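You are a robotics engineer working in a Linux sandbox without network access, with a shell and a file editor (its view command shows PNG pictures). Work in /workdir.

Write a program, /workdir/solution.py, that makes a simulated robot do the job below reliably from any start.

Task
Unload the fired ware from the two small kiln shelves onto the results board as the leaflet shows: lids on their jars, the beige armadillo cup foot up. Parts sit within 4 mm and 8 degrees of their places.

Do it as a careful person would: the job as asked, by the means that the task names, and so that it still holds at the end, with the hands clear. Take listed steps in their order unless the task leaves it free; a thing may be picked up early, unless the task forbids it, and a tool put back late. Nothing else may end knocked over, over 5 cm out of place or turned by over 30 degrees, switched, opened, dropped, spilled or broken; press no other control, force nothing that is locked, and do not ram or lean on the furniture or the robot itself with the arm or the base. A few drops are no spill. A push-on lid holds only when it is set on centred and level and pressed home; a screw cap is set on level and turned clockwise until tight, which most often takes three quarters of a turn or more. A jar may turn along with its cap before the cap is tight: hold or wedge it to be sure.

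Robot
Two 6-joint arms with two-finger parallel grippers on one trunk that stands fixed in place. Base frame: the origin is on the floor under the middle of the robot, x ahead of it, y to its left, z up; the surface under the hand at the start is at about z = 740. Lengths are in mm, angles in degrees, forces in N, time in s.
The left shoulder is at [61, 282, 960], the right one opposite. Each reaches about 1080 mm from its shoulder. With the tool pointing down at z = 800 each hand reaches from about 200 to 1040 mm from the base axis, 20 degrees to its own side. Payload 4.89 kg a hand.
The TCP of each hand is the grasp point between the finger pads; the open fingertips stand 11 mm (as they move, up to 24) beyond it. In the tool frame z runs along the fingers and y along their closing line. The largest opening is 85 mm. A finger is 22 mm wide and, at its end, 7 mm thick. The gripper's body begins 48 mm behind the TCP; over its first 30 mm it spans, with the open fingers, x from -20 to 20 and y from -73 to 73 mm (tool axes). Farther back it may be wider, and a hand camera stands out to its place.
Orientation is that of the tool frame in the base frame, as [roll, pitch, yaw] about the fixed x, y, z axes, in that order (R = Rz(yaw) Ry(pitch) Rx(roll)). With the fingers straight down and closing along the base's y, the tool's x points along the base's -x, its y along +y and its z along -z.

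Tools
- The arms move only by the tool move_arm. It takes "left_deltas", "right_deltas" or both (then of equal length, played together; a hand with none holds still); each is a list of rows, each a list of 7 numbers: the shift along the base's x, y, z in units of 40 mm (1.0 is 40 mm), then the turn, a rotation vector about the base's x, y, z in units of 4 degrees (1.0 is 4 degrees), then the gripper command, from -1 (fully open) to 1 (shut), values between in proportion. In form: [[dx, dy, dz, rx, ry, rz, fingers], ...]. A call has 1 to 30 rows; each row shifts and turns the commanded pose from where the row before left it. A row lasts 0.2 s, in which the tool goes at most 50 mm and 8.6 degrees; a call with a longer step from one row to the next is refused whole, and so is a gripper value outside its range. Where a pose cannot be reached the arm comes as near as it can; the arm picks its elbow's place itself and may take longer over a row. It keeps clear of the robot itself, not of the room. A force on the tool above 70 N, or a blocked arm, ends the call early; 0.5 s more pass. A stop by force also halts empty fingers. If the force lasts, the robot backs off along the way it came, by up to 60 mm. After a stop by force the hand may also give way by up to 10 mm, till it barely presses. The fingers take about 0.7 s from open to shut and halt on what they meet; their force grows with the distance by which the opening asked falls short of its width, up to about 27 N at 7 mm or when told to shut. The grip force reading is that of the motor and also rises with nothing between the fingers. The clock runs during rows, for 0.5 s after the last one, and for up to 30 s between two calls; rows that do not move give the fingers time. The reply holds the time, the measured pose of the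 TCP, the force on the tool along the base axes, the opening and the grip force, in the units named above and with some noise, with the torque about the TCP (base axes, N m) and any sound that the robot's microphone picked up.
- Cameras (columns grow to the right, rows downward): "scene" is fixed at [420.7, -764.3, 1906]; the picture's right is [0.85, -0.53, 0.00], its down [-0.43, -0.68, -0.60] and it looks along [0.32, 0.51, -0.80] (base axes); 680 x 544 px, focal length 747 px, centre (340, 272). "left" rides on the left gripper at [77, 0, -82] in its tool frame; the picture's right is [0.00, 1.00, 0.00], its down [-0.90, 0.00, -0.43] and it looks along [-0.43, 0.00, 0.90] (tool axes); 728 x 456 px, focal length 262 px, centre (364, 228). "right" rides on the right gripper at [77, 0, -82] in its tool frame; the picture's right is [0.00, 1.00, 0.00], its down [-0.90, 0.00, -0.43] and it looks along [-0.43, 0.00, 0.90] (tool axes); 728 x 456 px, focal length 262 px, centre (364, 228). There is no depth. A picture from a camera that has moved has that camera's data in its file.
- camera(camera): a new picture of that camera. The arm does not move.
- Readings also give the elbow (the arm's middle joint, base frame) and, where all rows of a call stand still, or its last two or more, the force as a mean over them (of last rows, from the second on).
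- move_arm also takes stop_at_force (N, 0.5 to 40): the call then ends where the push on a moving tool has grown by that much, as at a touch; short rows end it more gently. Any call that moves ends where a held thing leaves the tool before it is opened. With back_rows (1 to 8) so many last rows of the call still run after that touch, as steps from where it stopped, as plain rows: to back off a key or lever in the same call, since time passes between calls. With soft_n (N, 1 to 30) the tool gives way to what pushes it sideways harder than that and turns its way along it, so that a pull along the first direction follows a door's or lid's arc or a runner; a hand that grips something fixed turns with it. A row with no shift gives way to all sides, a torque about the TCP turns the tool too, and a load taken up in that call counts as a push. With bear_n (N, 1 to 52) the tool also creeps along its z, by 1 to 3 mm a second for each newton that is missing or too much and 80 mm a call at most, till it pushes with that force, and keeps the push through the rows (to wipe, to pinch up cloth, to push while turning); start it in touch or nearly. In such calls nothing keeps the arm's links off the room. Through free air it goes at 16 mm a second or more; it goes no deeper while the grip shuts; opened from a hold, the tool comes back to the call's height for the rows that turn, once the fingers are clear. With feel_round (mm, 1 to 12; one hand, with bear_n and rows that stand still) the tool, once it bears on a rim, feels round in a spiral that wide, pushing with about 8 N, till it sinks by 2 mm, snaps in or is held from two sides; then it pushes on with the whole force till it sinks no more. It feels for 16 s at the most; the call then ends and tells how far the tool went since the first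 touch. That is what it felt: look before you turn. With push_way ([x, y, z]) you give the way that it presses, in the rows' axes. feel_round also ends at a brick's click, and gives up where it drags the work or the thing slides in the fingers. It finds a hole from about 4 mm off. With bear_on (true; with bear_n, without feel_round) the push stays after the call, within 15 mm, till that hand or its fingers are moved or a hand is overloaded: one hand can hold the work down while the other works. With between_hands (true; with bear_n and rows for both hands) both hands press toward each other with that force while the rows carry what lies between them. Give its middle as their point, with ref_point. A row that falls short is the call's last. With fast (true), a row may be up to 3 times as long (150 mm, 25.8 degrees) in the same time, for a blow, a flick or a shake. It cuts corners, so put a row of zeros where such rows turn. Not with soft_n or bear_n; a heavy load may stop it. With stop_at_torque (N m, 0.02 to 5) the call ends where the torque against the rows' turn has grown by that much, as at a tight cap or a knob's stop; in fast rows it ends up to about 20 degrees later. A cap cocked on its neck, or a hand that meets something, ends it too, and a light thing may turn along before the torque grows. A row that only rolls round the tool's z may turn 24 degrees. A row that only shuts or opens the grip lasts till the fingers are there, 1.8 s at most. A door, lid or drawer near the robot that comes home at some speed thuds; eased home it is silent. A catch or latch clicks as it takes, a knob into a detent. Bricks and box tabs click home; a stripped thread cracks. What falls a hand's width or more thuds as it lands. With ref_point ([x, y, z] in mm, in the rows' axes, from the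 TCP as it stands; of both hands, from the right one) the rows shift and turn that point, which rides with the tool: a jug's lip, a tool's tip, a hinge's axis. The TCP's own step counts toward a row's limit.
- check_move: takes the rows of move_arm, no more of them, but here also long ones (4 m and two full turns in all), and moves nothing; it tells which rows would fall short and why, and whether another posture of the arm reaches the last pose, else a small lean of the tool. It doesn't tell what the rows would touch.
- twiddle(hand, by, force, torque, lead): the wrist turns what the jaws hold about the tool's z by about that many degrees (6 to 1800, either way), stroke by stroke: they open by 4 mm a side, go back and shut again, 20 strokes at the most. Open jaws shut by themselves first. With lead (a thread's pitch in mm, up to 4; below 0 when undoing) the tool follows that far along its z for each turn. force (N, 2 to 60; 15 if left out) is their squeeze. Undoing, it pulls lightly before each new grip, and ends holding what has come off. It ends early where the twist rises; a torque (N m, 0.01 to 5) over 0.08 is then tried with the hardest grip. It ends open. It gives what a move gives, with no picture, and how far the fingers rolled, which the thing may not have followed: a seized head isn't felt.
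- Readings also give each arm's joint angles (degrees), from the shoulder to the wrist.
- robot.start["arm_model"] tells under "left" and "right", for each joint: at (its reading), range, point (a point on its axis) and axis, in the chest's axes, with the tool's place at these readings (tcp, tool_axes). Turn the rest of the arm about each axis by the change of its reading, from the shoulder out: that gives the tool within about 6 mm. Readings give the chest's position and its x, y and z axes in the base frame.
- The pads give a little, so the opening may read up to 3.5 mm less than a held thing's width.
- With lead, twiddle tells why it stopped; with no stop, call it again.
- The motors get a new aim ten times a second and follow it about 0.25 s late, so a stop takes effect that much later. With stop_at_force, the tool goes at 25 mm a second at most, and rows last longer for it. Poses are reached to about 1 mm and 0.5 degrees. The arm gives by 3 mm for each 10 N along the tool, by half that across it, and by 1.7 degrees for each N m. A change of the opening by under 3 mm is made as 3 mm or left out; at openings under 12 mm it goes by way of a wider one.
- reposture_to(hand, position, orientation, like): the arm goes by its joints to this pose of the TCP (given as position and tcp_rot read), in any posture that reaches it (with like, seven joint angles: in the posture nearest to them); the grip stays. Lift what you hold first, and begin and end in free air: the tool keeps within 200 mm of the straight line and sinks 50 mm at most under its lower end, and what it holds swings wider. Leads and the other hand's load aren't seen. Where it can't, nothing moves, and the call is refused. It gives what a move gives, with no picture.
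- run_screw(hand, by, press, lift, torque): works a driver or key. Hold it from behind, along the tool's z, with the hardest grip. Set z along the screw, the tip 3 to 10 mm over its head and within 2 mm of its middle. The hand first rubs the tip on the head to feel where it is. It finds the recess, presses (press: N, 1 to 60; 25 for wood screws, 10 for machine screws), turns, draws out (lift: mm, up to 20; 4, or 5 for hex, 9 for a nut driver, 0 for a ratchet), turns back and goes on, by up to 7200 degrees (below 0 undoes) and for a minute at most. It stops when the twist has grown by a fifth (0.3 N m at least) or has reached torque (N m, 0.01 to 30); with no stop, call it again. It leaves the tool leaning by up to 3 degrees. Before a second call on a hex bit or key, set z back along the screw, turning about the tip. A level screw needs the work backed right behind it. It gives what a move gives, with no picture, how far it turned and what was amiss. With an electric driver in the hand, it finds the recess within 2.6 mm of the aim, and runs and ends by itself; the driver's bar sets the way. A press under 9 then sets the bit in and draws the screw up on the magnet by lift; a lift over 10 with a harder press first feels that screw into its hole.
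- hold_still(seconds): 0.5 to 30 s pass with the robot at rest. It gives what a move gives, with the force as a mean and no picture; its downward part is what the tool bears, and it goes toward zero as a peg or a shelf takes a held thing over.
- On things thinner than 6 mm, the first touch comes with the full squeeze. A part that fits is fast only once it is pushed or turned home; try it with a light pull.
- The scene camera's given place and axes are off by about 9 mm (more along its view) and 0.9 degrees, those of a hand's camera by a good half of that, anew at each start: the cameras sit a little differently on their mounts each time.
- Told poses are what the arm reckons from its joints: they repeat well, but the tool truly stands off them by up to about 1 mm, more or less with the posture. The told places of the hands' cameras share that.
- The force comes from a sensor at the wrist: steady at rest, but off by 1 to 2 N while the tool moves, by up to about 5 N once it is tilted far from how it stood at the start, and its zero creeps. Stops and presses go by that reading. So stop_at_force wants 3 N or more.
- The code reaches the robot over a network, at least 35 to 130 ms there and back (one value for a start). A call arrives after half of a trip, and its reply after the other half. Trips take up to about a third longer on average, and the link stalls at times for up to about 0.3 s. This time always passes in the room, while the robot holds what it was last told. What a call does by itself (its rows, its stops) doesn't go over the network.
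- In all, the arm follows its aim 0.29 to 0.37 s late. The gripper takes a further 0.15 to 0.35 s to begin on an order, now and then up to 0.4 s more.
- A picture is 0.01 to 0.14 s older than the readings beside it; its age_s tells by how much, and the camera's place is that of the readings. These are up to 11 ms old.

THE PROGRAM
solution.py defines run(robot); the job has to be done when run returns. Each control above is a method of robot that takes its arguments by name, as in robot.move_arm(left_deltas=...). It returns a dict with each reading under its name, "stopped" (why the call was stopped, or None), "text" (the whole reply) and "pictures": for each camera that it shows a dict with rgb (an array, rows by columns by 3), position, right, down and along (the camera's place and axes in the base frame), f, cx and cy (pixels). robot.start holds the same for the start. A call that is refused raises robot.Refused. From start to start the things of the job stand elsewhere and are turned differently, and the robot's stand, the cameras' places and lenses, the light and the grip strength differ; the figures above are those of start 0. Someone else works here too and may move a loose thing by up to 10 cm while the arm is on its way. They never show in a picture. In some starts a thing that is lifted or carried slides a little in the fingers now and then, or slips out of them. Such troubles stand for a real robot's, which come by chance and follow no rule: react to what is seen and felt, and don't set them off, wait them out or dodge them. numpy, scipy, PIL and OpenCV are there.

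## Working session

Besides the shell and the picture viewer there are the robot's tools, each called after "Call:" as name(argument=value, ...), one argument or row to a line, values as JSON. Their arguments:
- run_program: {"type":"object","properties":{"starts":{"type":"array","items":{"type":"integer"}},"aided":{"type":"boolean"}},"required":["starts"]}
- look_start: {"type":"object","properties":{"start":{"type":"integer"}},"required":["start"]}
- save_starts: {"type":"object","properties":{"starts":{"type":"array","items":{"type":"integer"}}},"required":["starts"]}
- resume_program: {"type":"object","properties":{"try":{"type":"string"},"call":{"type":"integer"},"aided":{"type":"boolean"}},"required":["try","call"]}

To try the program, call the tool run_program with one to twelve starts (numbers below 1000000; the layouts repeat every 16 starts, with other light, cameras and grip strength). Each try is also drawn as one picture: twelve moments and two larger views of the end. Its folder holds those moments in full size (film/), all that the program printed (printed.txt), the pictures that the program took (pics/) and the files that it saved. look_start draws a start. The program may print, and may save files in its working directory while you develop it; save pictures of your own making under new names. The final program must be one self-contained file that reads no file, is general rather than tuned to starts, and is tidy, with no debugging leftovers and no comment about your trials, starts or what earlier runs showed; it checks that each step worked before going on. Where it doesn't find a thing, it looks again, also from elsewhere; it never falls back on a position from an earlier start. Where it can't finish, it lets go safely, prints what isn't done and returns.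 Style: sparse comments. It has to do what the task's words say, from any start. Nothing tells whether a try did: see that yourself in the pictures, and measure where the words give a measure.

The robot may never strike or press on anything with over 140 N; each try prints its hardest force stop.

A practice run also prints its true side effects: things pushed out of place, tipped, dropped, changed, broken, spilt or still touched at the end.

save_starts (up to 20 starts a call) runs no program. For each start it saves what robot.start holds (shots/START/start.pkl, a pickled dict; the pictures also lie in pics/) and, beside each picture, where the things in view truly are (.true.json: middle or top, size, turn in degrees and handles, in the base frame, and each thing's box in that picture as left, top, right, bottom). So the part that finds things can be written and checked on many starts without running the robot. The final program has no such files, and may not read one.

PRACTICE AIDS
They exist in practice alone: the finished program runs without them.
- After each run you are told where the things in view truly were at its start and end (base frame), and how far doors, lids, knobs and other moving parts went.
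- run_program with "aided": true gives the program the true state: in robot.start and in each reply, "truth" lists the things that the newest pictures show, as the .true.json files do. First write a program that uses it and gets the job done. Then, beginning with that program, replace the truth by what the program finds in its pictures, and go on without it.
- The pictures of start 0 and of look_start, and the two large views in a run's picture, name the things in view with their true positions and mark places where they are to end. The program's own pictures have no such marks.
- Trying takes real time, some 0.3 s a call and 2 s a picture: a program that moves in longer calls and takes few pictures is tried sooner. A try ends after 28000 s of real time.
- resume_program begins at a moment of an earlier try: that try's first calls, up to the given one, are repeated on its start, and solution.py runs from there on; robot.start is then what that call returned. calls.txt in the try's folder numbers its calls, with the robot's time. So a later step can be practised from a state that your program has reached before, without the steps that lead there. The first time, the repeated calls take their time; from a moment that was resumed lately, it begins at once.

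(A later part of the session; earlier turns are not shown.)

```bash
cd /workdir; cat src/70_job.py dev/rec.py; cat dev/held.py
```

```text
CRUISE = 858.0
DETOUR = 3.0


class Job:
    def __init__(self, robot):
        readings = dict(robot.start)
        self.arms = {hand: Arm(robot, hand, readings) for hand in SIDE}
        self.scene = Scene()

    # Moving about

    def park(self, arm):
        if norm(arm.tool[0] - arm.rest[0]) > 10:
            self.travel(arm, arm.rest)

    def travel(self, arm, end, alone=True):
        """Goes up, across above everything on the way, and down."""
        if alone and end is not arm.rest:
            self.park(self.arms[OTHER[arm.hand]])
        start = arm.tool
        loads = [apply(part.grip, part.shape.hull) for part in self.scene.parts.values() if part.arm is arm]
        cloud = np.vstack([gripper_cloud(round(arm.width if loads else max(arm.width, arm.opening))), *loads])
        path = between(arm.hand, start, end, np.linspace(0, 1, 20 + int(norm(end[0] - start[0]) / 10)))[0]
        body = body_of(arm.hand, path, cloud)
        lifts = CRUISE - body[..., 2].min(1)
        if self.scene.board is not None:
            lifts = np.maximum(lifts, self.scene.relief().lifts(body)[-1])
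        height = (path[0][:, 2] + lifts).max()
        arm.go(*[shifted(pose, UP * max(0, height - pose[0][2])) for pose in (start, end)], end,
               step=36 if loads else 46)

    def view_from(self, arm, tool):
        """A picture from this pose, or from as near to it as the arm reaches."""
        inward = (arm.rest[0] - [300, 0, 0] - tool[0]) * [1, 1, 0]
        while posture(arm.hand, tool)[0] > 795:
            tool = shifted(tool, 10 * inward / norm(inward))
        turns = [moved(tool, np.r_[0, 0, 0, 0, 0, angle], tool[0]) for angle in (0, 10, -10, 20, -20, 30, -30)]
        self.travel(arm, next((pose for pose in turns if abs(posture(arm.hand, pose)[1]) < 166
                               and posture(arm.hand, pose)[0] < 805), tool))
        return arm.look()

    # Finding things

    def find_board(self):
        for hand, x, y, z in [("right", 700, 150, 1030), ("left", 700, 150, 1030), ("right", 800, 50, 1060),
                              ("left", 620, 50, 1080)]:
            arm = self.arms[hand]
            view = self.view_from(arm, (np.array([x, y * arm.side, z], float), attitude(10 * arm.side, 25)))
            score, pose = find_plate(BOARD, [self.scene.sight(view)], np.array([810, 0, BOARD_TOP]), 220,
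                                     np.arange(-135, -44, 2.5))
            note("board found %.2f" % score, pose[0], yaw_of(pose[1]))
            if score > 0.5:
                return pose
        raise Trouble("the results board was not found")

    def survey(self):
        """Finds the board, sets up both cameras on it, and finds the shelves and the ware."""
        self.park(self.arms["left"])
        board, views = self.find_board(), {}
        for hand in ("right", "left"):
            arm = self.arms[hand]
            stations = [(-40, 20, 920, 0, 25), (-10, 40, 880, 10, 10), (-20, 40, 880, 60, 0), (-40, 40, 900, 120, -15),
                        (-130, 150, 1030, 10, 25)]
            views[hand] = [self.view_from(arm, (np.array([board[0][0] + x, board[0][1] + y * arm.side, z]),
                                                attitude(heading * arm.side, lean)))
                           for x, y, z, heading, lean in stations]
        self.scene.board, mounts = calibrate(board, views)
        wood = apply(self.scene.board, grid(np.arange(-190, 191, 10), np.arange(-100, 101, 10), [0]))
        for hand, arm in self.arms.items():
            arm.mount = mounts[hand]
            arm.white = np.median(np.vstack([view.colours(wood, view.free) for view in views[hand]]), 0) / BOARD_COLOUR
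            if min(scan(BOARD, self.scene.board, [(view, view.free)])[0] for view in views[hand]) < 0.4:
                raise Trouble("the cameras do not agree on the board")
        for hand in ("left", "right"):
            self.survey_shelf(self.arms[hand], views[hand][-1])

    def survey_shelf(self, arm, view):
        centre = np.array([830, self.scene.board[0][1] + 380 * arm.side, SHELF_TOP])
        for heading in (25, 60, None):
            score, pose = find_plate(SHELF, [(view, view.free)], centre, 170, np.arange(-135, -44, 3))
            note("shelf %.2f" % score, pose[0], yaw_of(pose[1]))
            if score > 0.5 or heading is None:
                break
            view = self.view_from(arm, viewpoint(centre, heading * arm.side, 15, 420))
        views = self.look_round(arm, pose[0] if score > 0.5 else centre)
        if score > 0.5:
            pose = fit(SHELF, pose, [(view, view.free) for view in views], [5, 5, 0.01, 0.001, 0.001, 2], (5, 3, 2))
            self.scene.shelves.append(pose)
            self.scene.hunt(apply(pose, grid(np.arange(-99, 100, 3), np.arange(-150, 151, 3), [0])), views)

    def look_round(self, arm, point):
        return [self.view_from(arm, viewpoint(point + UP * 20, heading * arm.side, lean, 310))
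                for heading, lean in ((30, 32), (60, 10), (90, -12))]

    def search(self, part, near):
        """Looks for a lost part, first round where it last was and then all over the table."""
        places = [pose[0] for pose in (*self.scene.shelves, self.scene.board)]
        for place in ([] if near is None else [near]) + places:
            place = np.r_[place[:2], SHELF_TOP]
            arm = self.arms["left" if place[1] > 0 else "right"]
            spots = grid(*[np.arange(-150, 151, 3)] * 2, [0])
            views = self.look_round(arm, place)
            for view in views:
                self.scene.check_others(view)
            self.scene.hunt(place + spots[norm(spots) < 160], views)
            if part.pose is not None:
                return
        raise Trouble(f"the {part.name} was not found")

    def look(self, arm, part):
        view = arm.look()
        if part.arm is arm and self.scene.follow_grip(part, view) < 0.3:
            note("poor grip view")
        if not self.scene.follow_board(view):
            self.scene.move_board(self.find_board())
            raise Trouble("the board has moved")
        self.scene.check_others(view, part)
        return view

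    # Choosing a way

    def benches(self, part, relief):
        """Free places on which a part can wait for another grasp, standing as it has to in the end."""
        spots = [compose(self.scene.board, (np.array([52.0, -80, 0]), np.eye(3)))]
        spots += [compose(pose, (np.array([u, v, SHELF_TOP - pose[0][2]]), np.eye(3)))
                  for pose in self.scene.shelves for u, v in ((0, 0), (-60, -100), (60, -100), (-60, 90), (60, 90))]
        foot_up = part.name in FOOT_UP
        poses = [compose(spot, (UP * part.shape.height * foot_up, turn([180 * foot_up, 0, 0]))) for spot in spots]
        return [pose for pose in poses if relief.lifts(apply(pose, part.shape.hull))[2] < 5.5]

    def stations(self, part, relief, direct):
        """Places to set a part down: for each its pose, both hands' costs there and the cost of going on."""
        def costs(pose):
            return {hand: costs_at(hand, part.shape, pose, relief) for hand in SIDE}

        at_goal = costs(self.scene.goal(part))
        result = [(None, at_goal, 0.0)]
        if direct(at_goal) > DETOUR + 2:
            for pose in self.benches(part, relief):
                here = costs(pose)
                later = min(best_transfer(hand, part.shape, here[hand], at_goal[hand]).cost for hand in SIDE)
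                result.append((pose, here, later + DETOUR))
        return result

    def fetch(self, part):
        """Takes a part up with a grasp that lets it be set down as it has to stand."""
        shape, relief = part.shape, self.scene.relief(part)
        start = {hand: costs_at(hand, shape, part.pose, relief) for hand in SIDE}

        def best(end):
            return min((best_transfer(hand, shape, start[hand], end[hand]) for hand in SIDE), key=lambda way: way.cost)

        stations = self.stations(part, relief, lambda end: best(end).cost)
        way, cost = min(((best(end), best(end).cost + later) for _, end, later in stations), key=lambda pair: pair[1])
        note("way", part.name, way.hand, "%.1f %.1f" % (way.cost, cost))
        if part.pose[1][:, 2] @ self.scene.goal(part)[1][:, 2] < -0.7:
            self.turn_over(part, start, stations)
        elif np.isfinite(cost):
            self.pick(self.arms[way.hand], part, way.grasp, way.width)
        else:
            raise Trouble(f"the {part.name} cannot be grasped where it is")

    def turn_over(self, part, start, stations):
        """One hand takes the part from above and holds it out, and the other takes it from the far end."""
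        shape = part.shape
        slanted = [np.zeros(1) + (0 if 30 <= min(abs(g.lean), 180 - abs(g.lean)) <= 35 else np.inf)
                   for g in grasps_of(shape)]
        way = min((best_transfer(hand, shape, start[hand], slanted) for hand in SIDE), key=lambda way: way.cost)
        if way.hand is None:
            raise Trouble(f"the {part.name} cannot be grasped where it is")
        giver, taker = self.arms[way.hand], self.arms[OTHER[way.hand]]
        onward = np.min([[costs.min() + later for costs in end[taker.hand]] for _, end, later in stations], 0)
        self.pick(giver, part, way.grasp, way.width)
        meeting = best_meeting(giver.hand, shape, part.grip, giver.width, onward,
                               apply(self.scene.board, np.array([0.0, -60, 0])), self.scene.relief())
        if meeting.giver is None:
            raise Trouble(f"there is no room to turn the {part.name} over")
        note("meeting %.1f" % meeting.cost, meeting.giver[0], meeting.giver[1][:, 2])
        self.travel(giver, meeting.giver)
        self.scene.follow_grip(part, giver.look())
        taker.opening = meeting.width + PLAY

        def taking(back):
            tool = compose(part.pose, meeting.grasp)
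            return shifted(tool, -back * tool[1][:, 2])

        self.travel(taker, taking(75), alone=False)
        for back in (40, 0):
            view = taker.look()
            mask = view.free.copy()
            pose = fit(shape, part.pose, [(view, mask)], [2, 2, 2, 2, 2, 2], (6, 4, 3, 2))
            note("taking %.2f" % scan(shape, pose, [(view, mask)])[0], apply(pose, shape.middle) - part.middle)
            if taker.feel(taking(back), 6):
                raise Trouble("the hands touched")
        taker.set_fingers(0)
        note("taken", taker.width, taker.read("contact_force"), giver.read("contact_force"))
        if abs(taker.width - meeting.width) > 5:
            raise Trouble("the other hand missed")
        part.arm, part.grip = taker, compose(inverse(taker.tool), part.pose)
        giver.set_fingers(way.width + PLAY)
        giver.go(shifted(giver.tool, -75 * giver.tool[1][:, 2]))
        self.park(giver)

    # Picking and placing

    def pick(self, arm, part, grasp, width):
        arm.opening = width + PLAY
        tool = compose(part.pose, grasp)
        tips = apply(tool, UP * tip_length(arm.opening))[2]
        rise = UP * max(45, apply(part.pose, part.shape.hull)[:, 2].max() + 22 - tips)
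        self.travel(arm, shifted(tool, rise))
        pose, score = self.scene.refit(part, self.look(arm, part), standing_spread(part.shape))
        note("pick", part.name, "%.2f" % score, pose[0], pose[0] - part.pose[0])
        drift, part.rests = norm(apply(pose, part.shape.middle) - part.middle), pose if score > FOUND else None
        if part.rests is None or drift > 5:
            raise Trouble(f"the {part.name} is not where it was")
        tool = compose(part.pose, grasp)
        if drift > 1.5:
            arm.go(shifted(tool, rise))
        if arm.feel(tool, 5):
            arm.go(shifted(arm.tool, rise))
            raise Trouble(f"the fingers touched something on their way to the {part.name}")
        arm.set_fingers(0)
        note("width", arm.width, arm.read("contact_force"))
        if abs(arm.width - width) > 5:
            arm.set_fingers(width + PLAY)
            arm.go(shifted(arm.tool, rise))
            raise Trouble(f"the fingers missed the {part.name}")
        part.arm, part.grip, part.rests = arm, compose(inverse(arm.tool), part.pose), None
        part.grip = shifted(part.grip, -apply(part.grip, UP * part.shape.grips[0].height) * [0, 1, 0])
        self.scene.follow_grip(part, arm.look())
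        arm.go(shifted(arm.tool, UP * 20), step=12)
        self.scene.follow_grip(part, arm.look())

    def set_down(self, part):
        """Sets a held part on its place, or on a bench if this grasp does not get it there."""
        arm, scene = part.arm, self.scene
        relief = scene.relief()
        stations = self.stations(part, relief, lambda _: best_landing(part, scene.goal(part), relief)[1])
        landings = [(*best_landing(part, bench or scene.goal(part), relief), bench, later)
                    for bench, _, later in stations]
        tool, cost, bench, _ = min(landings, key=lambda landing: landing[1] + landing[3])
        note("landing", part.name, "bench" if bench else "goal", "%.1f" % cost)
        if not np.isfinite(cost):
            raise Trouble(f"the {part.name} cannot be set down as it is held")
        entry = 0 if bench else PEG_HEIGHT if part.shape is RING else RECESS_DEPTH

        def aim(rise):
            target, held = bench or scene.goal(part), compose(tool, part.grip)
            axes = target[1] if part.shape is PACK else turn(swing(held[1][:, 2], target[1][:, 2])) @ held[1]
            return compose((target[0] + UP * rise, axes), inverse(part.grip))

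        def look():
            self.look(arm, part)

        bottom = apply(compose(tool, part.grip), part.shape.hull)[:, 2].min()
        high = max(CRUISE - bottom, entry + 30)
        if part.shape is LID and not bench:
            jar = scene.parts[part.place]
            self.travel(arm, shifted(aim(high), -50 * tool[1][:, 0] * [1, 1, 0]))
            pose, score = scene.refit(jar, self.look(arm, part), standing_spread(JAR), 4)
            note("jar %.2f" % score, pose[0], pose[0] - jar.pose[0])
            jar.rests = pose
        self.travel(arm, aim(high))
        look()
        for attempt in range(3):
            for _ in range(3):
                arm.go(aim(entry + 8), step=20)
                look()
                miss = norm(aim(entry + 8)[0][:2] - arm.tool[0][:2])
                if miss < 2.5:
                    break
            if miss > 0.8:
                arm.go(aim(entry + 6))
            touched = arm.feel(aim(-4), 4)
            gap = arm.tool[0][2] - aim(0)[0][2]
            note("down", touched, "gap %.1f" % gap, arm.read("contact_force"), arm.width)
            if gap < 5.5:
                break
        else:
            raise Trouble(f"the {part.name} does not go home")
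        if norm(aim(0)[0][:2] - arm.tool[0][:2]) > 0.7:
            arm.go(aim(gap + 0.2))
        self.let_go(part, compose(aim(0), part.grip))
        self.inspect(arm, part, bench)

    def let_go(self, part, pose):
        arm = part.arm
        arm.set_fingers(arm.width + PLAY)
        part.arm, part.grip, part.rests = None, None, pose
        arm.go(shifted(arm.tool, UP * 55), step=20)

    def inspect(self, arm, part, bench):
        view = self.look(arm, part)
        pose, score = self.scene.refit(part, view, [3, 3, 2, 3, 3, 3], 4)
        target = bench or self.scene.goal(part)
        miss = apply(pose, part.shape.middle) - apply(target, part.shape.middle)
        tilt = angle_between(pose[1][:, 2], target[1][:, 2])
        note("placed", part.name, "%.2f" % score, miss, "tilt %.1f" % tilt)
        part.rests = self.scene.refit(part, view, standing_spread(part.shape), 4)[0] if score > 0.35 else None

    def in_place(self, part):
        if part.rests is None or (isinstance(part.place, str) and self.scene.parts[part.place].rests is None):
            return False
        goal = self.scene.goal(part)
        turned = angle_between(*[pose[1][:, 0 if part.shape is PACK else 2] for pose in (part.pose, goal)])
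        return norm(part.middle - apply(goal, part.shape.middle)) < 3.5 and turned < 6

    def deliver(self, part):
        near = None
        for _ in range(8):
            if self.in_place(part):
                return
            near = near if part.pose is None else part.middle
            try:
                if part.pose is None:
                    self.search(part, near)
                if part.arm is None:
                    self.fetch(part)
                self.set_down(part)
            except Trouble as trouble:
                print(f"{part.name}: {trouble}")
                note("TROUBLE", str(trouble))
                arm = part.arm
                if arm is not None:
                    arm.look()
                    arm.set_fingers(0)
                    arm.look()
                    if arm.width > 8:
                        raise
                    part.arm = part.grip = None
                    arm.set_fingers(85)
                if 'not found' in str(trouble):
                    return

    def do(self):
        self.survey()
        for part in self.scene.parts.values():
            note("=====", part.name, self.arms["left"].readings["t"])
            self.deliver(part)
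        for arm in self.arms.values():
            self.park(arm)


def run(robot):
    job = Job(robot)
    try:
        job.do()
    except Trouble as trouble:
        print("Stopped:", trouble)
    print("Not done:", [name for name, part in job.scene.parts.items() if not job.in_place(part)])


_run = run


def run(robot):
    import pickle, traceback, time
    log = []

    def slim(r):
        r = dict(r)
        if r.get('pictures'):
            r['pictures'] = {c: {**p, 'rgb': cv2.imencode('.png', p['rgb'])[1]} for c, p in r['pictures'].items()}
        return r

    class Rec:
        start, Refused = robot.start, robot.Refused

        def __getattr__(self, name):
            def call(**kw):
                r = getattr(robot, name)(**kw)
                log.append((name, kw, slim(r)))
                if name == 'camera':
                    note('  [%d pic %s]' % (len(log), kw['camera']))
                else:
                    extra = [l for l in r.get('text', '').splitlines() if not __import__('re').match(
                        r'(left_|right_|t:|chest|(left|right) joints allow|hardest press)', l) and 'force on the tool changed' not in l]
                    if extra:
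                        note('  [%d TEXT %s]' % (len(log), extra))
                        print('  [%d %s]' % (len(log), str(extra)[:260]))
                return r
            return call
    np.set_printoptions(suppress=True)
    t0 = time.time()
    try:
        _run(Rec())
    except Exception:
        traceback.print_exc(file=__import__('sys').stdout)
    print('calls', len(log), 'real', round(time.time() - t0))
    pickle.dump((slim(robot.start), log), open('log.pkl', 'wb'))
    open('notes.txt', 'w').write('\n'.join(NOTES) + '\n')
exec(open('/workdir/dev/replay.py').read())
H=pickle.load(open('/workdir/tmp/held.pkl','rb'))
def view_of(b): return View({**b['pic'],'rgb':cv2.imdecode(b['pic']['rgb'],1)},b['tool'],b['mount'],b['width'],b['white'])
def snap3(self, points, tangents, reach, mask):
    pixels, normals = self.trace(points, tangents)
    steps = np.arange(-reach - 0.5, reach + 0.6, 0.25)
    line = pixels[:, None] + normals[:, None] * steps[:, None]
    along = (normals[:, ::-1] * [-1, 1])[:, None]
    tone = sum(self.sample(self.tone, line + k * along) for k in (-1, 0, 1)) / 3
    rise = norm(tone[:, 4:] - tone[:, :-4])
    peak = np.zeros(rise.shape, bool)
    peak[:, 1:-1] = (rise[:, 1:-1] >= rise[:, :-2]) & (rise[:, 1:-1] > rise[:, 2:]) & (rise[:, 1:-1] > 3.5)
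    best = (peak * np.sqrt(rise) * np.exp(-(steps[2:-2] / reach) ** 2)).argmax(1)
    good = peak.any(1) & self.open_at(pixels, mask)
    local = (points - self.eye) @ self.axes
    slope = np.c_[normals, -(normals * local[:, :2]).sum(1) / local[:, 2]] * self.focal / local[:, 2:]
    return good, steps[2:-2][best], slope @ self.axes.T
class Likeness:
    def __init__(self, shape, pose, view, inner=True):
        self.middle = shape.middle
        points, tangents = edges_at(shape, pose, view)
        self.nout=len(points)
        if inner:
            skin = apply(pose, shape.cloud[shape.in_sight(shape.cloud, apply(inverse(pose), view.eye))])
            pix=view.project(skin)
            far=cKDTree(view.project(points)).query(pix)[0]>5
            skin=skin[far]
            grain = view.sample(view.grains[0.0], view.project(skin))
            angle = np.arctan2(grain[:, 1], grain[:, 0]) / 2
            points = np.vstack([points, skin])
            tangents = np.vstack([tangents, np.c_[-np.sin(angle), np.cos(angle), 0 * angle] @ view.axes.T])
        good, misses, slopes = snap3(view, points, tangents, 3, view.free)
        points = points + slopes * (misses / norm(slopes) ** 2)[:, None]
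        good &= view.agreement(*view.trace(points, tangents), 0.0) > 0.6
        inside=np.nonzero(good[self.nout:])[0]+self.nout
        keep=inside[np.linspace(0,len(inside)-1,min(len(inside),int(inner*good[:self.nout].sum()))).astype(int)]
        good[self.nout:]=False; good[keep]=True
        self.points, self.tangents = apply(inverse(pose), points[good]), tangents[good] @ pose[1]
    def edges(self, eye): return self.points, self.tangents
def track(L,pose,view):
    sights,axes=[(view,view.free)],view.tool[1]
    offsets = grid(np.arange(-12, 13, 1.5), [0], np.arange(-12, 13, 1.5))
    pivot = apply(view.tool, UP * 12)
    options=[]
    for angle in range(-30, 31, 3):
        p = moved(pose, np.r_[0, 0, 0, axes[:, 1] * angle], pivot)
        scores = scan(L, p, sights, offsets @ axes.T, 1.5) - 0.004 * norm(offsets) - 0.002 * abs(angle)
        options.append((scores.max(), shifted(p, axes @ offsets[scores.argmax()])))
    options.sort(key=lambda o:-o[0])
    poses=[fit(L,p,sights,[2,.5,2,1,4,1],(4,3,2,1.5),axes) for p in [pose]+[o[1] for o in options[:3]]]
    scores=[scan(L,p,sights)[0] for p in poses]; scores[0]+=.03
    k=int(np.argmax(scores)); return poses[k],scores[k],scan(L,pose,sights)[0]
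def start_of(s):
    v=view_of(s['pics'][0]); S=KIND[s['shape']]
    grip=compose(inverse(v.tool),s['pose']); grip=shifted(grip,-apply(grip,UP*S.grips[0].height)*[0,1,0])
    return S,v,grip
```

View /workdir/start0/pics/000_scene.png

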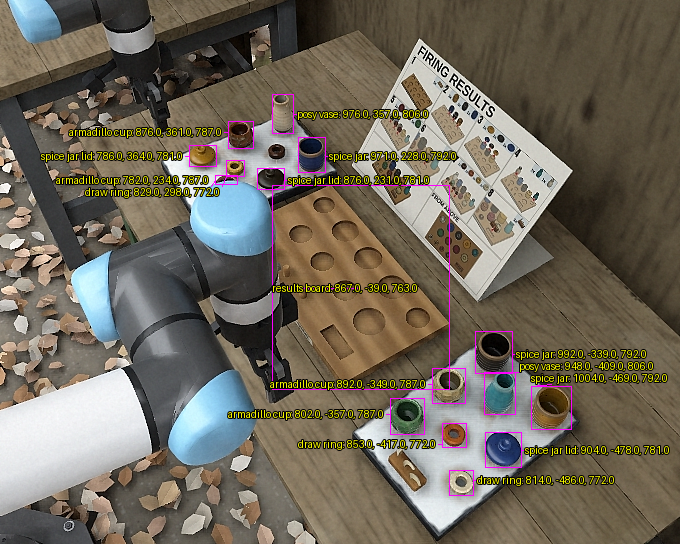

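```bash
cd /workdir; cat dev/lib.py dev/replay.py dev/events.py dev/final.py; grep -h "^placed" runs/00[89]*/notes.txt runs/010*/notes.txt | awk '{print $2,$3,$4,$NF}' | sort | awk '{k=$1" "$2; s[k]=s[k]" "$3"/"$4} END{for(k in s) print k,s[k]}' | sort; grep -h "^down" runs/008*/notes.txt | cut -c1-60
```

```text
import glob,pickle,sys,time,json
for f in sorted(glob.glob('/workdir/src/*.py')): exec(compile(open(f).read(),f,'exec'))
np.set_printoptions(suppress=True,precision=2,linewidth=200)
Q=pickle.load(open('/workdir/tmp/ba_tcp.pkl','rb'))
MOUNT0={h:compose(CAMERA,(Q[h][:3],turn(Q[h][3:]))) for h in SIDE}
def toolof(p,h=None):
    h=h or p['cam']; return np.array(p['read'][h+'_position']),Rotation.from_euler('xyz',p['read'][h+'_tcp_rot'],degrees=True).as_matrix()
def mkview(p,mount=None): return View(p,toolof(p),mount or MOUNT0[p['cam']],p['read'][p['cam']+'_gripper_width'])
def crop(v,centre,half,sc,marks=(),mask=None,gamma=.7):
    c=np.round(v.project(np.array(centre,float))).astype(int)
    A=np.float32([[sc,0,(half-c[0])*sc],[0,sc,(half-c[1])*sc]])
    im=cv2.warpAffine((255*(v.rgb/255)**gamma).astype('u1'),A,(int(2*half*sc),int(2*half*sc)),flags=cv2.INTER_CUBIC)
    if mask is not None:
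        m=cv2.warpAffine(mask,A,im.shape[:2],flags=cv2.INTER_NEAREST); im[m==0,2]=np.minimum(255,im[m==0,2].astype(int)+60)
    for pts,col in marks:
        for u in v.project(pts): cv2.circle(im,tuple(np.round((u+half-c)*sc*16).astype(int).clip(-1e6,1e6).astype(int).tolist()),18,col,-1,cv2.LINE_AA,4)
    return im
def sheet(ims,n,name='m'):
    ims=list(ims); 
    while len(ims)%n: ims.append(ims[0]*0)
    cv2.imwrite(f'/workdir/tmp/{name}.png',np.vstack([np.hstack(ims[i:i+n]) for i in range(0,len(ims),n)])[...,::-1])
NAMES={'spice jar':['blue jar','black jar','amber jar'],'spice jar lid':['blue lid','black lid','amber lid'],'posy vase':['white vase','teal vase'],'armadillo cup':['green cup','rust cup','red cup','beige cup'],'draw ring':['cream ring','yellow ring','orange ring']}
KIND={'jar':JAR,'lid':LID,'vase':VASE,'cup':CUP,'ring':RING,'pack':PACK}
LAYOUT={'left':{'blue jar':(66,110),'white vase':(-66,110),'dark ring':(0,71),'black lid':(66,24),'rust cup':(-66,24),'yellow ring':(0,-29),'red cup':(66,-72),'amber lid':(-66,-72)},
'right':{'black jar':(-66,116),'amber jar':(66,116),'teal vase':(0,71),'beige cup':(-66,22),'blue lid':(66,20),'orange ring':(0,-28),'green cup':(-66,-70),'cream ring':(66,-70),'cone pack':(0,-125)}}
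def loadlog(d):
    st,log=pickle.load(open(f'/workdir/runs/{d}/log.pkl','rb'))
    return st,log
def unslim(r):
    r=dict(r)
    if r.get('pictures'): r['pictures']={c:{**p,'rgb':cv2.imdecode(p['rgb'],1)} for c,p in r['pictures'].items()}
    return r
def pic(log,n):
    return list(unslim(log[n-1][2])['pictures'].values())[0]['rgb']

def note(*a): print(*[np.round(x,1) if isinstance(x,np.ndarray) else x for x in a])
exec(open('/workdir/dev/lib.py').read())
class End(Exception): pass
class Replay:
    class Refused(Exception): pass
    def __init__(s,d,upto=None):
        st,s.log=loadlog(d); s.start=unslim(st); s.n=0; s.upto=upto or len(s.log)
    def __getattr__(s,name):
        def call(**kw):
            if s.n>=s.upto: raise End
            nm,k,r=s.log[s.n]; s.n+=1
            assert nm==name,(s.n,nm,name)
            if name=='camera': note('  [%d pic]'%s.n)
            return unslim(r)
        return call
def replay(d,upto=None,quiet=True):
    global note
    keep=note
    if quiet: note=lambda *a:None
    R=Replay(d,upto); job=Job(R)
    try: job.do()
    except End: pass
    finally: note=keep
    return job,R
def calib(d):
    "mounts and whites of a logged run, cached"
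    import os
    f=f'/workdir/runs/{d}/calib.pkl'
    if not os.path.exists(f):
        job,R=replay(d,25); pickle.dump(({h:(a.mount,a.white) for h,a in job.arms.items()},job.scene.board),open(f,'wb'))
    return pickle.load(open(f,'rb'))
def viewat(d,log,n):
    h=log[n-1][1]['camera']; r=[x[2] for x in log[:n] if x[0]!='camera'][-1]; m,w=calib(d)[0][h]
    tool=np.array(r[h+'_position']),Rotation.from_euler('xyz',r[h+'_tcp_rot'],degrees=True).as_matrix()
    return View(unslim(log[n-1][2])['pictures'][h],tool,m,r[h+'_gripper_width'],w)
def overlay(v,shape,poses,half=110,sc=3,mask=None):
    cols=[(255,0,0),(0,255,0),(0,255,255)]
    return crop(v,apply(poses[0],shape.middle),half,sc,[(edges_at(shape,p,v)[0],c) for p,c in zip(poses,cols)],mask)
exec(open('/workdir/dev/replay.py').read())
def events(d):
    st,log=loadlog(d)
    prev=None; last=st; held={}
    print('==',d)
    for n,(nm,kw,r) in enumerate(log,1):
        if nm!='camera': last=r; continue
        T=r.get('truth')
        if not T: continue
        cur={}
        cnt={}
        for t in T:
            k=cnt[t['name']]=cnt.get(t['name'],0)+1
            cur[(t['name'],k)]=t
        inhand=set()
        for h in SIDE:
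            tool=np.array(last[h+'_position']),Rotation.from_euler('xyz',last[h+'_tcp_rot'],degrees=True).as_matrix()
            near=[(norm(np.array(t['centre'])-tool[0]),key) for key,t in cur.items()]
            dd,key=min(near)
            if dd<45 and last[h+'_finger_force']>12 and last[h+'_gripper_width']>5:
                loc=apply(inverse(tool),np.array(cur[key]['centre'])); inhand.add(key)
                if h in held and held[h][0]==key[0]:
                    if norm(loc-held[h][1])>2 or abs(cur[key]['tilt']-held[h][2])>1: print(n,'t',last['t'],'held',h,key,'moved',np.round(loc-held[h][1],1),'tilt',held[h][2],cur[key]['tilt'])
                else: held[h]=(key[0],loc,cur[key]['tilt'])
            else: held.pop(h,None)
        if prev:
            for name in cnt:
                a=[t for k,t in cur.items() if k[0]==name and k not in inhand]; b=[t for k,t in prev[0].items() if k[0]==name]
                if len([k for k in cur if k[0]==name])!=len(b): continue
                for t in a:
                    dd,u,k=min(((norm(np.array(t['centre'])-np.array(u['centre'])),u,k) for k,u in prev[0].items() if k[0]==name),key=lambda x:x[0])
                    if dd>1.8 and k not in prev[1]: print(n,'t',last['t'],name,'moved',u['centre'],'->',t['centre'],t['yaw'],u['yaw'],t['tilt'])
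        prev=cur,inhand
if __name__=='__main__':
    for d in sys.argv[1:]: events(d)
exec(open('/workdir/dev/replay.py').read())
TN={'jar':'spice jar','lid':'spice jar lid','vase':'posy vase','cup':'armadillo cup','ring':'draw ring','pack':'slumped cone pat'}
import re,os
for d in sys.argv[1:]:
    st,log=loadlog(d); board=calib(d)[1]
    f=f'runs/{d}/notes.txt'; f=f if os.path.exists(f) else f'runs/{d}/printed.txt'
    out=[]
    for l in open(f).read().splitlines():
        if l.startswith('====='): name=' '.join(l.split()[1:3]); prev=None
        m=re.match(r'\s*\[(\d+) pic (\w+)',l)
        if m: prev=n if 'n' in dir() else None; n=int(m[1]); h=m[2]
        if l.startswith('placed'):
            w=[w for w in WARE if w[0]==name][0]; pl=w[3] if not isinstance(w[3],str) else [x for x in WARE if x[0]==w[3]][0][3]
            g=apply(board,np.array(pl,float)); head=yawed(yaw_of(viewat(d,log,n).tool[1])); e=[]
            for k in (prev,n):
                C=[t for t in log[k-1][2]['truth'] if t['name']==TN[name.split()[1]] and norm((t['centre']-g)[:2])<12]
                e.append(((C[0]['centre']-g)@head)[:2].round(1).tolist() if C else None)
            if e[1]: out.append(f'{name} {e[0]}>{e[1]}')
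    print(d,'; '.join(out))
amber jar  0.62/2.0 0.66/1.8 0.74/1.2 0.76/1.2 0.77/1.3 0.80/2.2
amber lid  0.59/3.3 0.68/0.7
beige cup  0.45/1.1 0.47/0.5
black jar  0.73/1.4 0.73/1.9 0.73/2.7 0.74/0.8 0.74/3.7 0.80/1.2
black lid  0.60/0.7 0.76/0.5 0.85/0.4
blue jar  0.61/1.8 0.65/3.4 0.71/1.5 0.71/2.7 0.72/0.5 0.74/0.7
blue lid  0.75/0.2 0.75/0.3 0.75/0.8 0.75/1.1 0.80/0.8 0.81/0.4 0.82/0.1
cone pack  0.72/1.2 0.76/2.5
cream ring  0.69/0.9 0.85/4.1
dark ring  0.60/1.6 0.73/0.3
green cup  0.73/1.8 0.80/1.5
orange ring  0.63/1.0 0.67/0.4
red cup  0.74/0.9 0.75/0.7
rust cup  0.77/0.4 0.79/1.6
teal vase  0.76/0.4 0.81/1.7
white vase  0.80/2.2 0.82/1.1
yellow ring  0.66/0.7 0.68/2.5grep: runs/00[89]*/notes.txt: No such file or directory
grep: runs/008*/notes.txt: No such file or directory
```

```bash
cd /workdir; cat runs/010*/notes.txt | awk '/^=====/{n=$3} /^down/{s[n]=s[n]" "$4} END{for(k in s) print k, s[k]}'; grep -h "^placed" runs/010*/notes.txt | cut -c8-60 | awk '{print}' | sed 's/  */ /g' | sort | awk 'NR%3==0'; python3 - <<'E'
import json,glob
import numpy as np
for s in range(16):
    T={}
    for f in glob.glob(f'/workdir/shots/{s}/pics/*.true.json'):
        j=json.load(open(f)); j=j if isinstance(j,list) else j.get('things',j)
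        for t in j: T[t['name']]=t
    if s==0: print(T.keys())
    print(s,[(k,np.round(t.get('centre',t.get('top',0))).tolist(),t.get('yaw')) for k,t in T.items() if 'board' in k or 'leaf' in k or 'shelf' in k])
E
```

```text
jar  0.0 -0.1 -0.1 0.1 0.0 0.0 0.4 0.1 0.1 0.2 0.0 0.1 0.2 -0.3 -0.1 -0.2 -0.1 -0.0
lid  4.8 6.4 6.2 6.3 -0.1 -0.2 5.9 5.8 6.5 0.1 6.2 6.3 6.4 -0.4 0.1 4.9 -0.1 6.1 6.0 5.8 -0.1 -0.1 0.3 0.2
ring  -0.0 1.5 -0.0 -0.0 0.1 -0.1 -0.2 -0.1
pack  -0.0 -0.0
vase  -0.2 0.0 -0.2 -0.2
cup  0.1 -0.0 -0.0 -0.2 -0.0 0.2 -0.3 -1.0
amber jar 0.74 [0.6 0.2 1. ] tilt 1.2
amber jar 0.80 [1.3 0.9 2.4] tilt 2.2
beige cup 0.45 [-0.4 0. 0.9] tilt 1.1
black jar 0.73 [-0.8 -0.2 0.5] tilt 1.4
black jar 0.74 [-0.7 1.2 0.4] tilt 3.7
black lid 0.76 [-1.1 0.1 -2. ] tilt 0.5
blue jar 0.65 [ 0.7 -0.8 1.8] tilt 3.4
blue jar 0.72 [ 0.8 -0.3 2.1] tilt 0.5
blue lid 0.75 [-0.1 0.2 -0.7] tilt 0.8
blue lid 0.80 [ 0.4 -0.1 -0.6] tilt 0.8
cone pack 0.72 [-0.4 -1.3 1.6] tilt 1.2
cream ring 0.85 [-0.1 -0.1 0.6] tilt 4.1
green cup 0.73 [-1. 0.4 -1. ] tilt 1.8
orange ring 0.67 [-0.5 0.6 -0.8] tilt 0.4
rust cup 0.77 [ 0.2 -0.4 -1. ] tilt 0.4
teal vase 0.81 [ 1.2 -0.6 1.3] tilt 1.7
yellow ring 0.66 [-1.2 -1.2 -0.2] tilt 0.7
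dict_keys(['results board', 'armadillo cup', 'spice jar', 'spice jar lid', 'posy vase', 'draw ring'])
0 [('results board', [867.0, -39.0, 763.0], -90.0)]
1 [('results board', [812.0, -52.0, 763.0], -94.0)]
2 [('results board', [839.0, 44.0, 763.0], -98.0)]
3 [('results board', [787.0, -17.0, 763.0], -102.0)]
4 [('results board', [849.0, 12.0, 763.0], -97.0)]
5 [('results board', [851.0, -104.0, 763.0], -91.0)]
6 [('results board', [840.0, 73.0, 763.0], -90.0)]
7 [('results board', [763.0, -23.0, 763.0], -93.0)]
8 [('results board', [854.0, 41.0, 763.0], -85.0)]
9 [('results board', [854.0, 50.0, 763.0], -89.0)]
10 [('results board', [833.0, -77.0, 763.0], -94.0)]
11 [('results board', [796.0, -67.0, 763.0], -89.0)]
12 [('results board', [859.0, -85.0, 763.0], -85.0)]
13 [('results board', [811.0, -12.0, 763.0], -100.0)]
14 [('results board', [796.0, 2.0, 763.0], -91.0)]
15 [('results board', [828.0, 41.0, 763.0], -90.0)]
```

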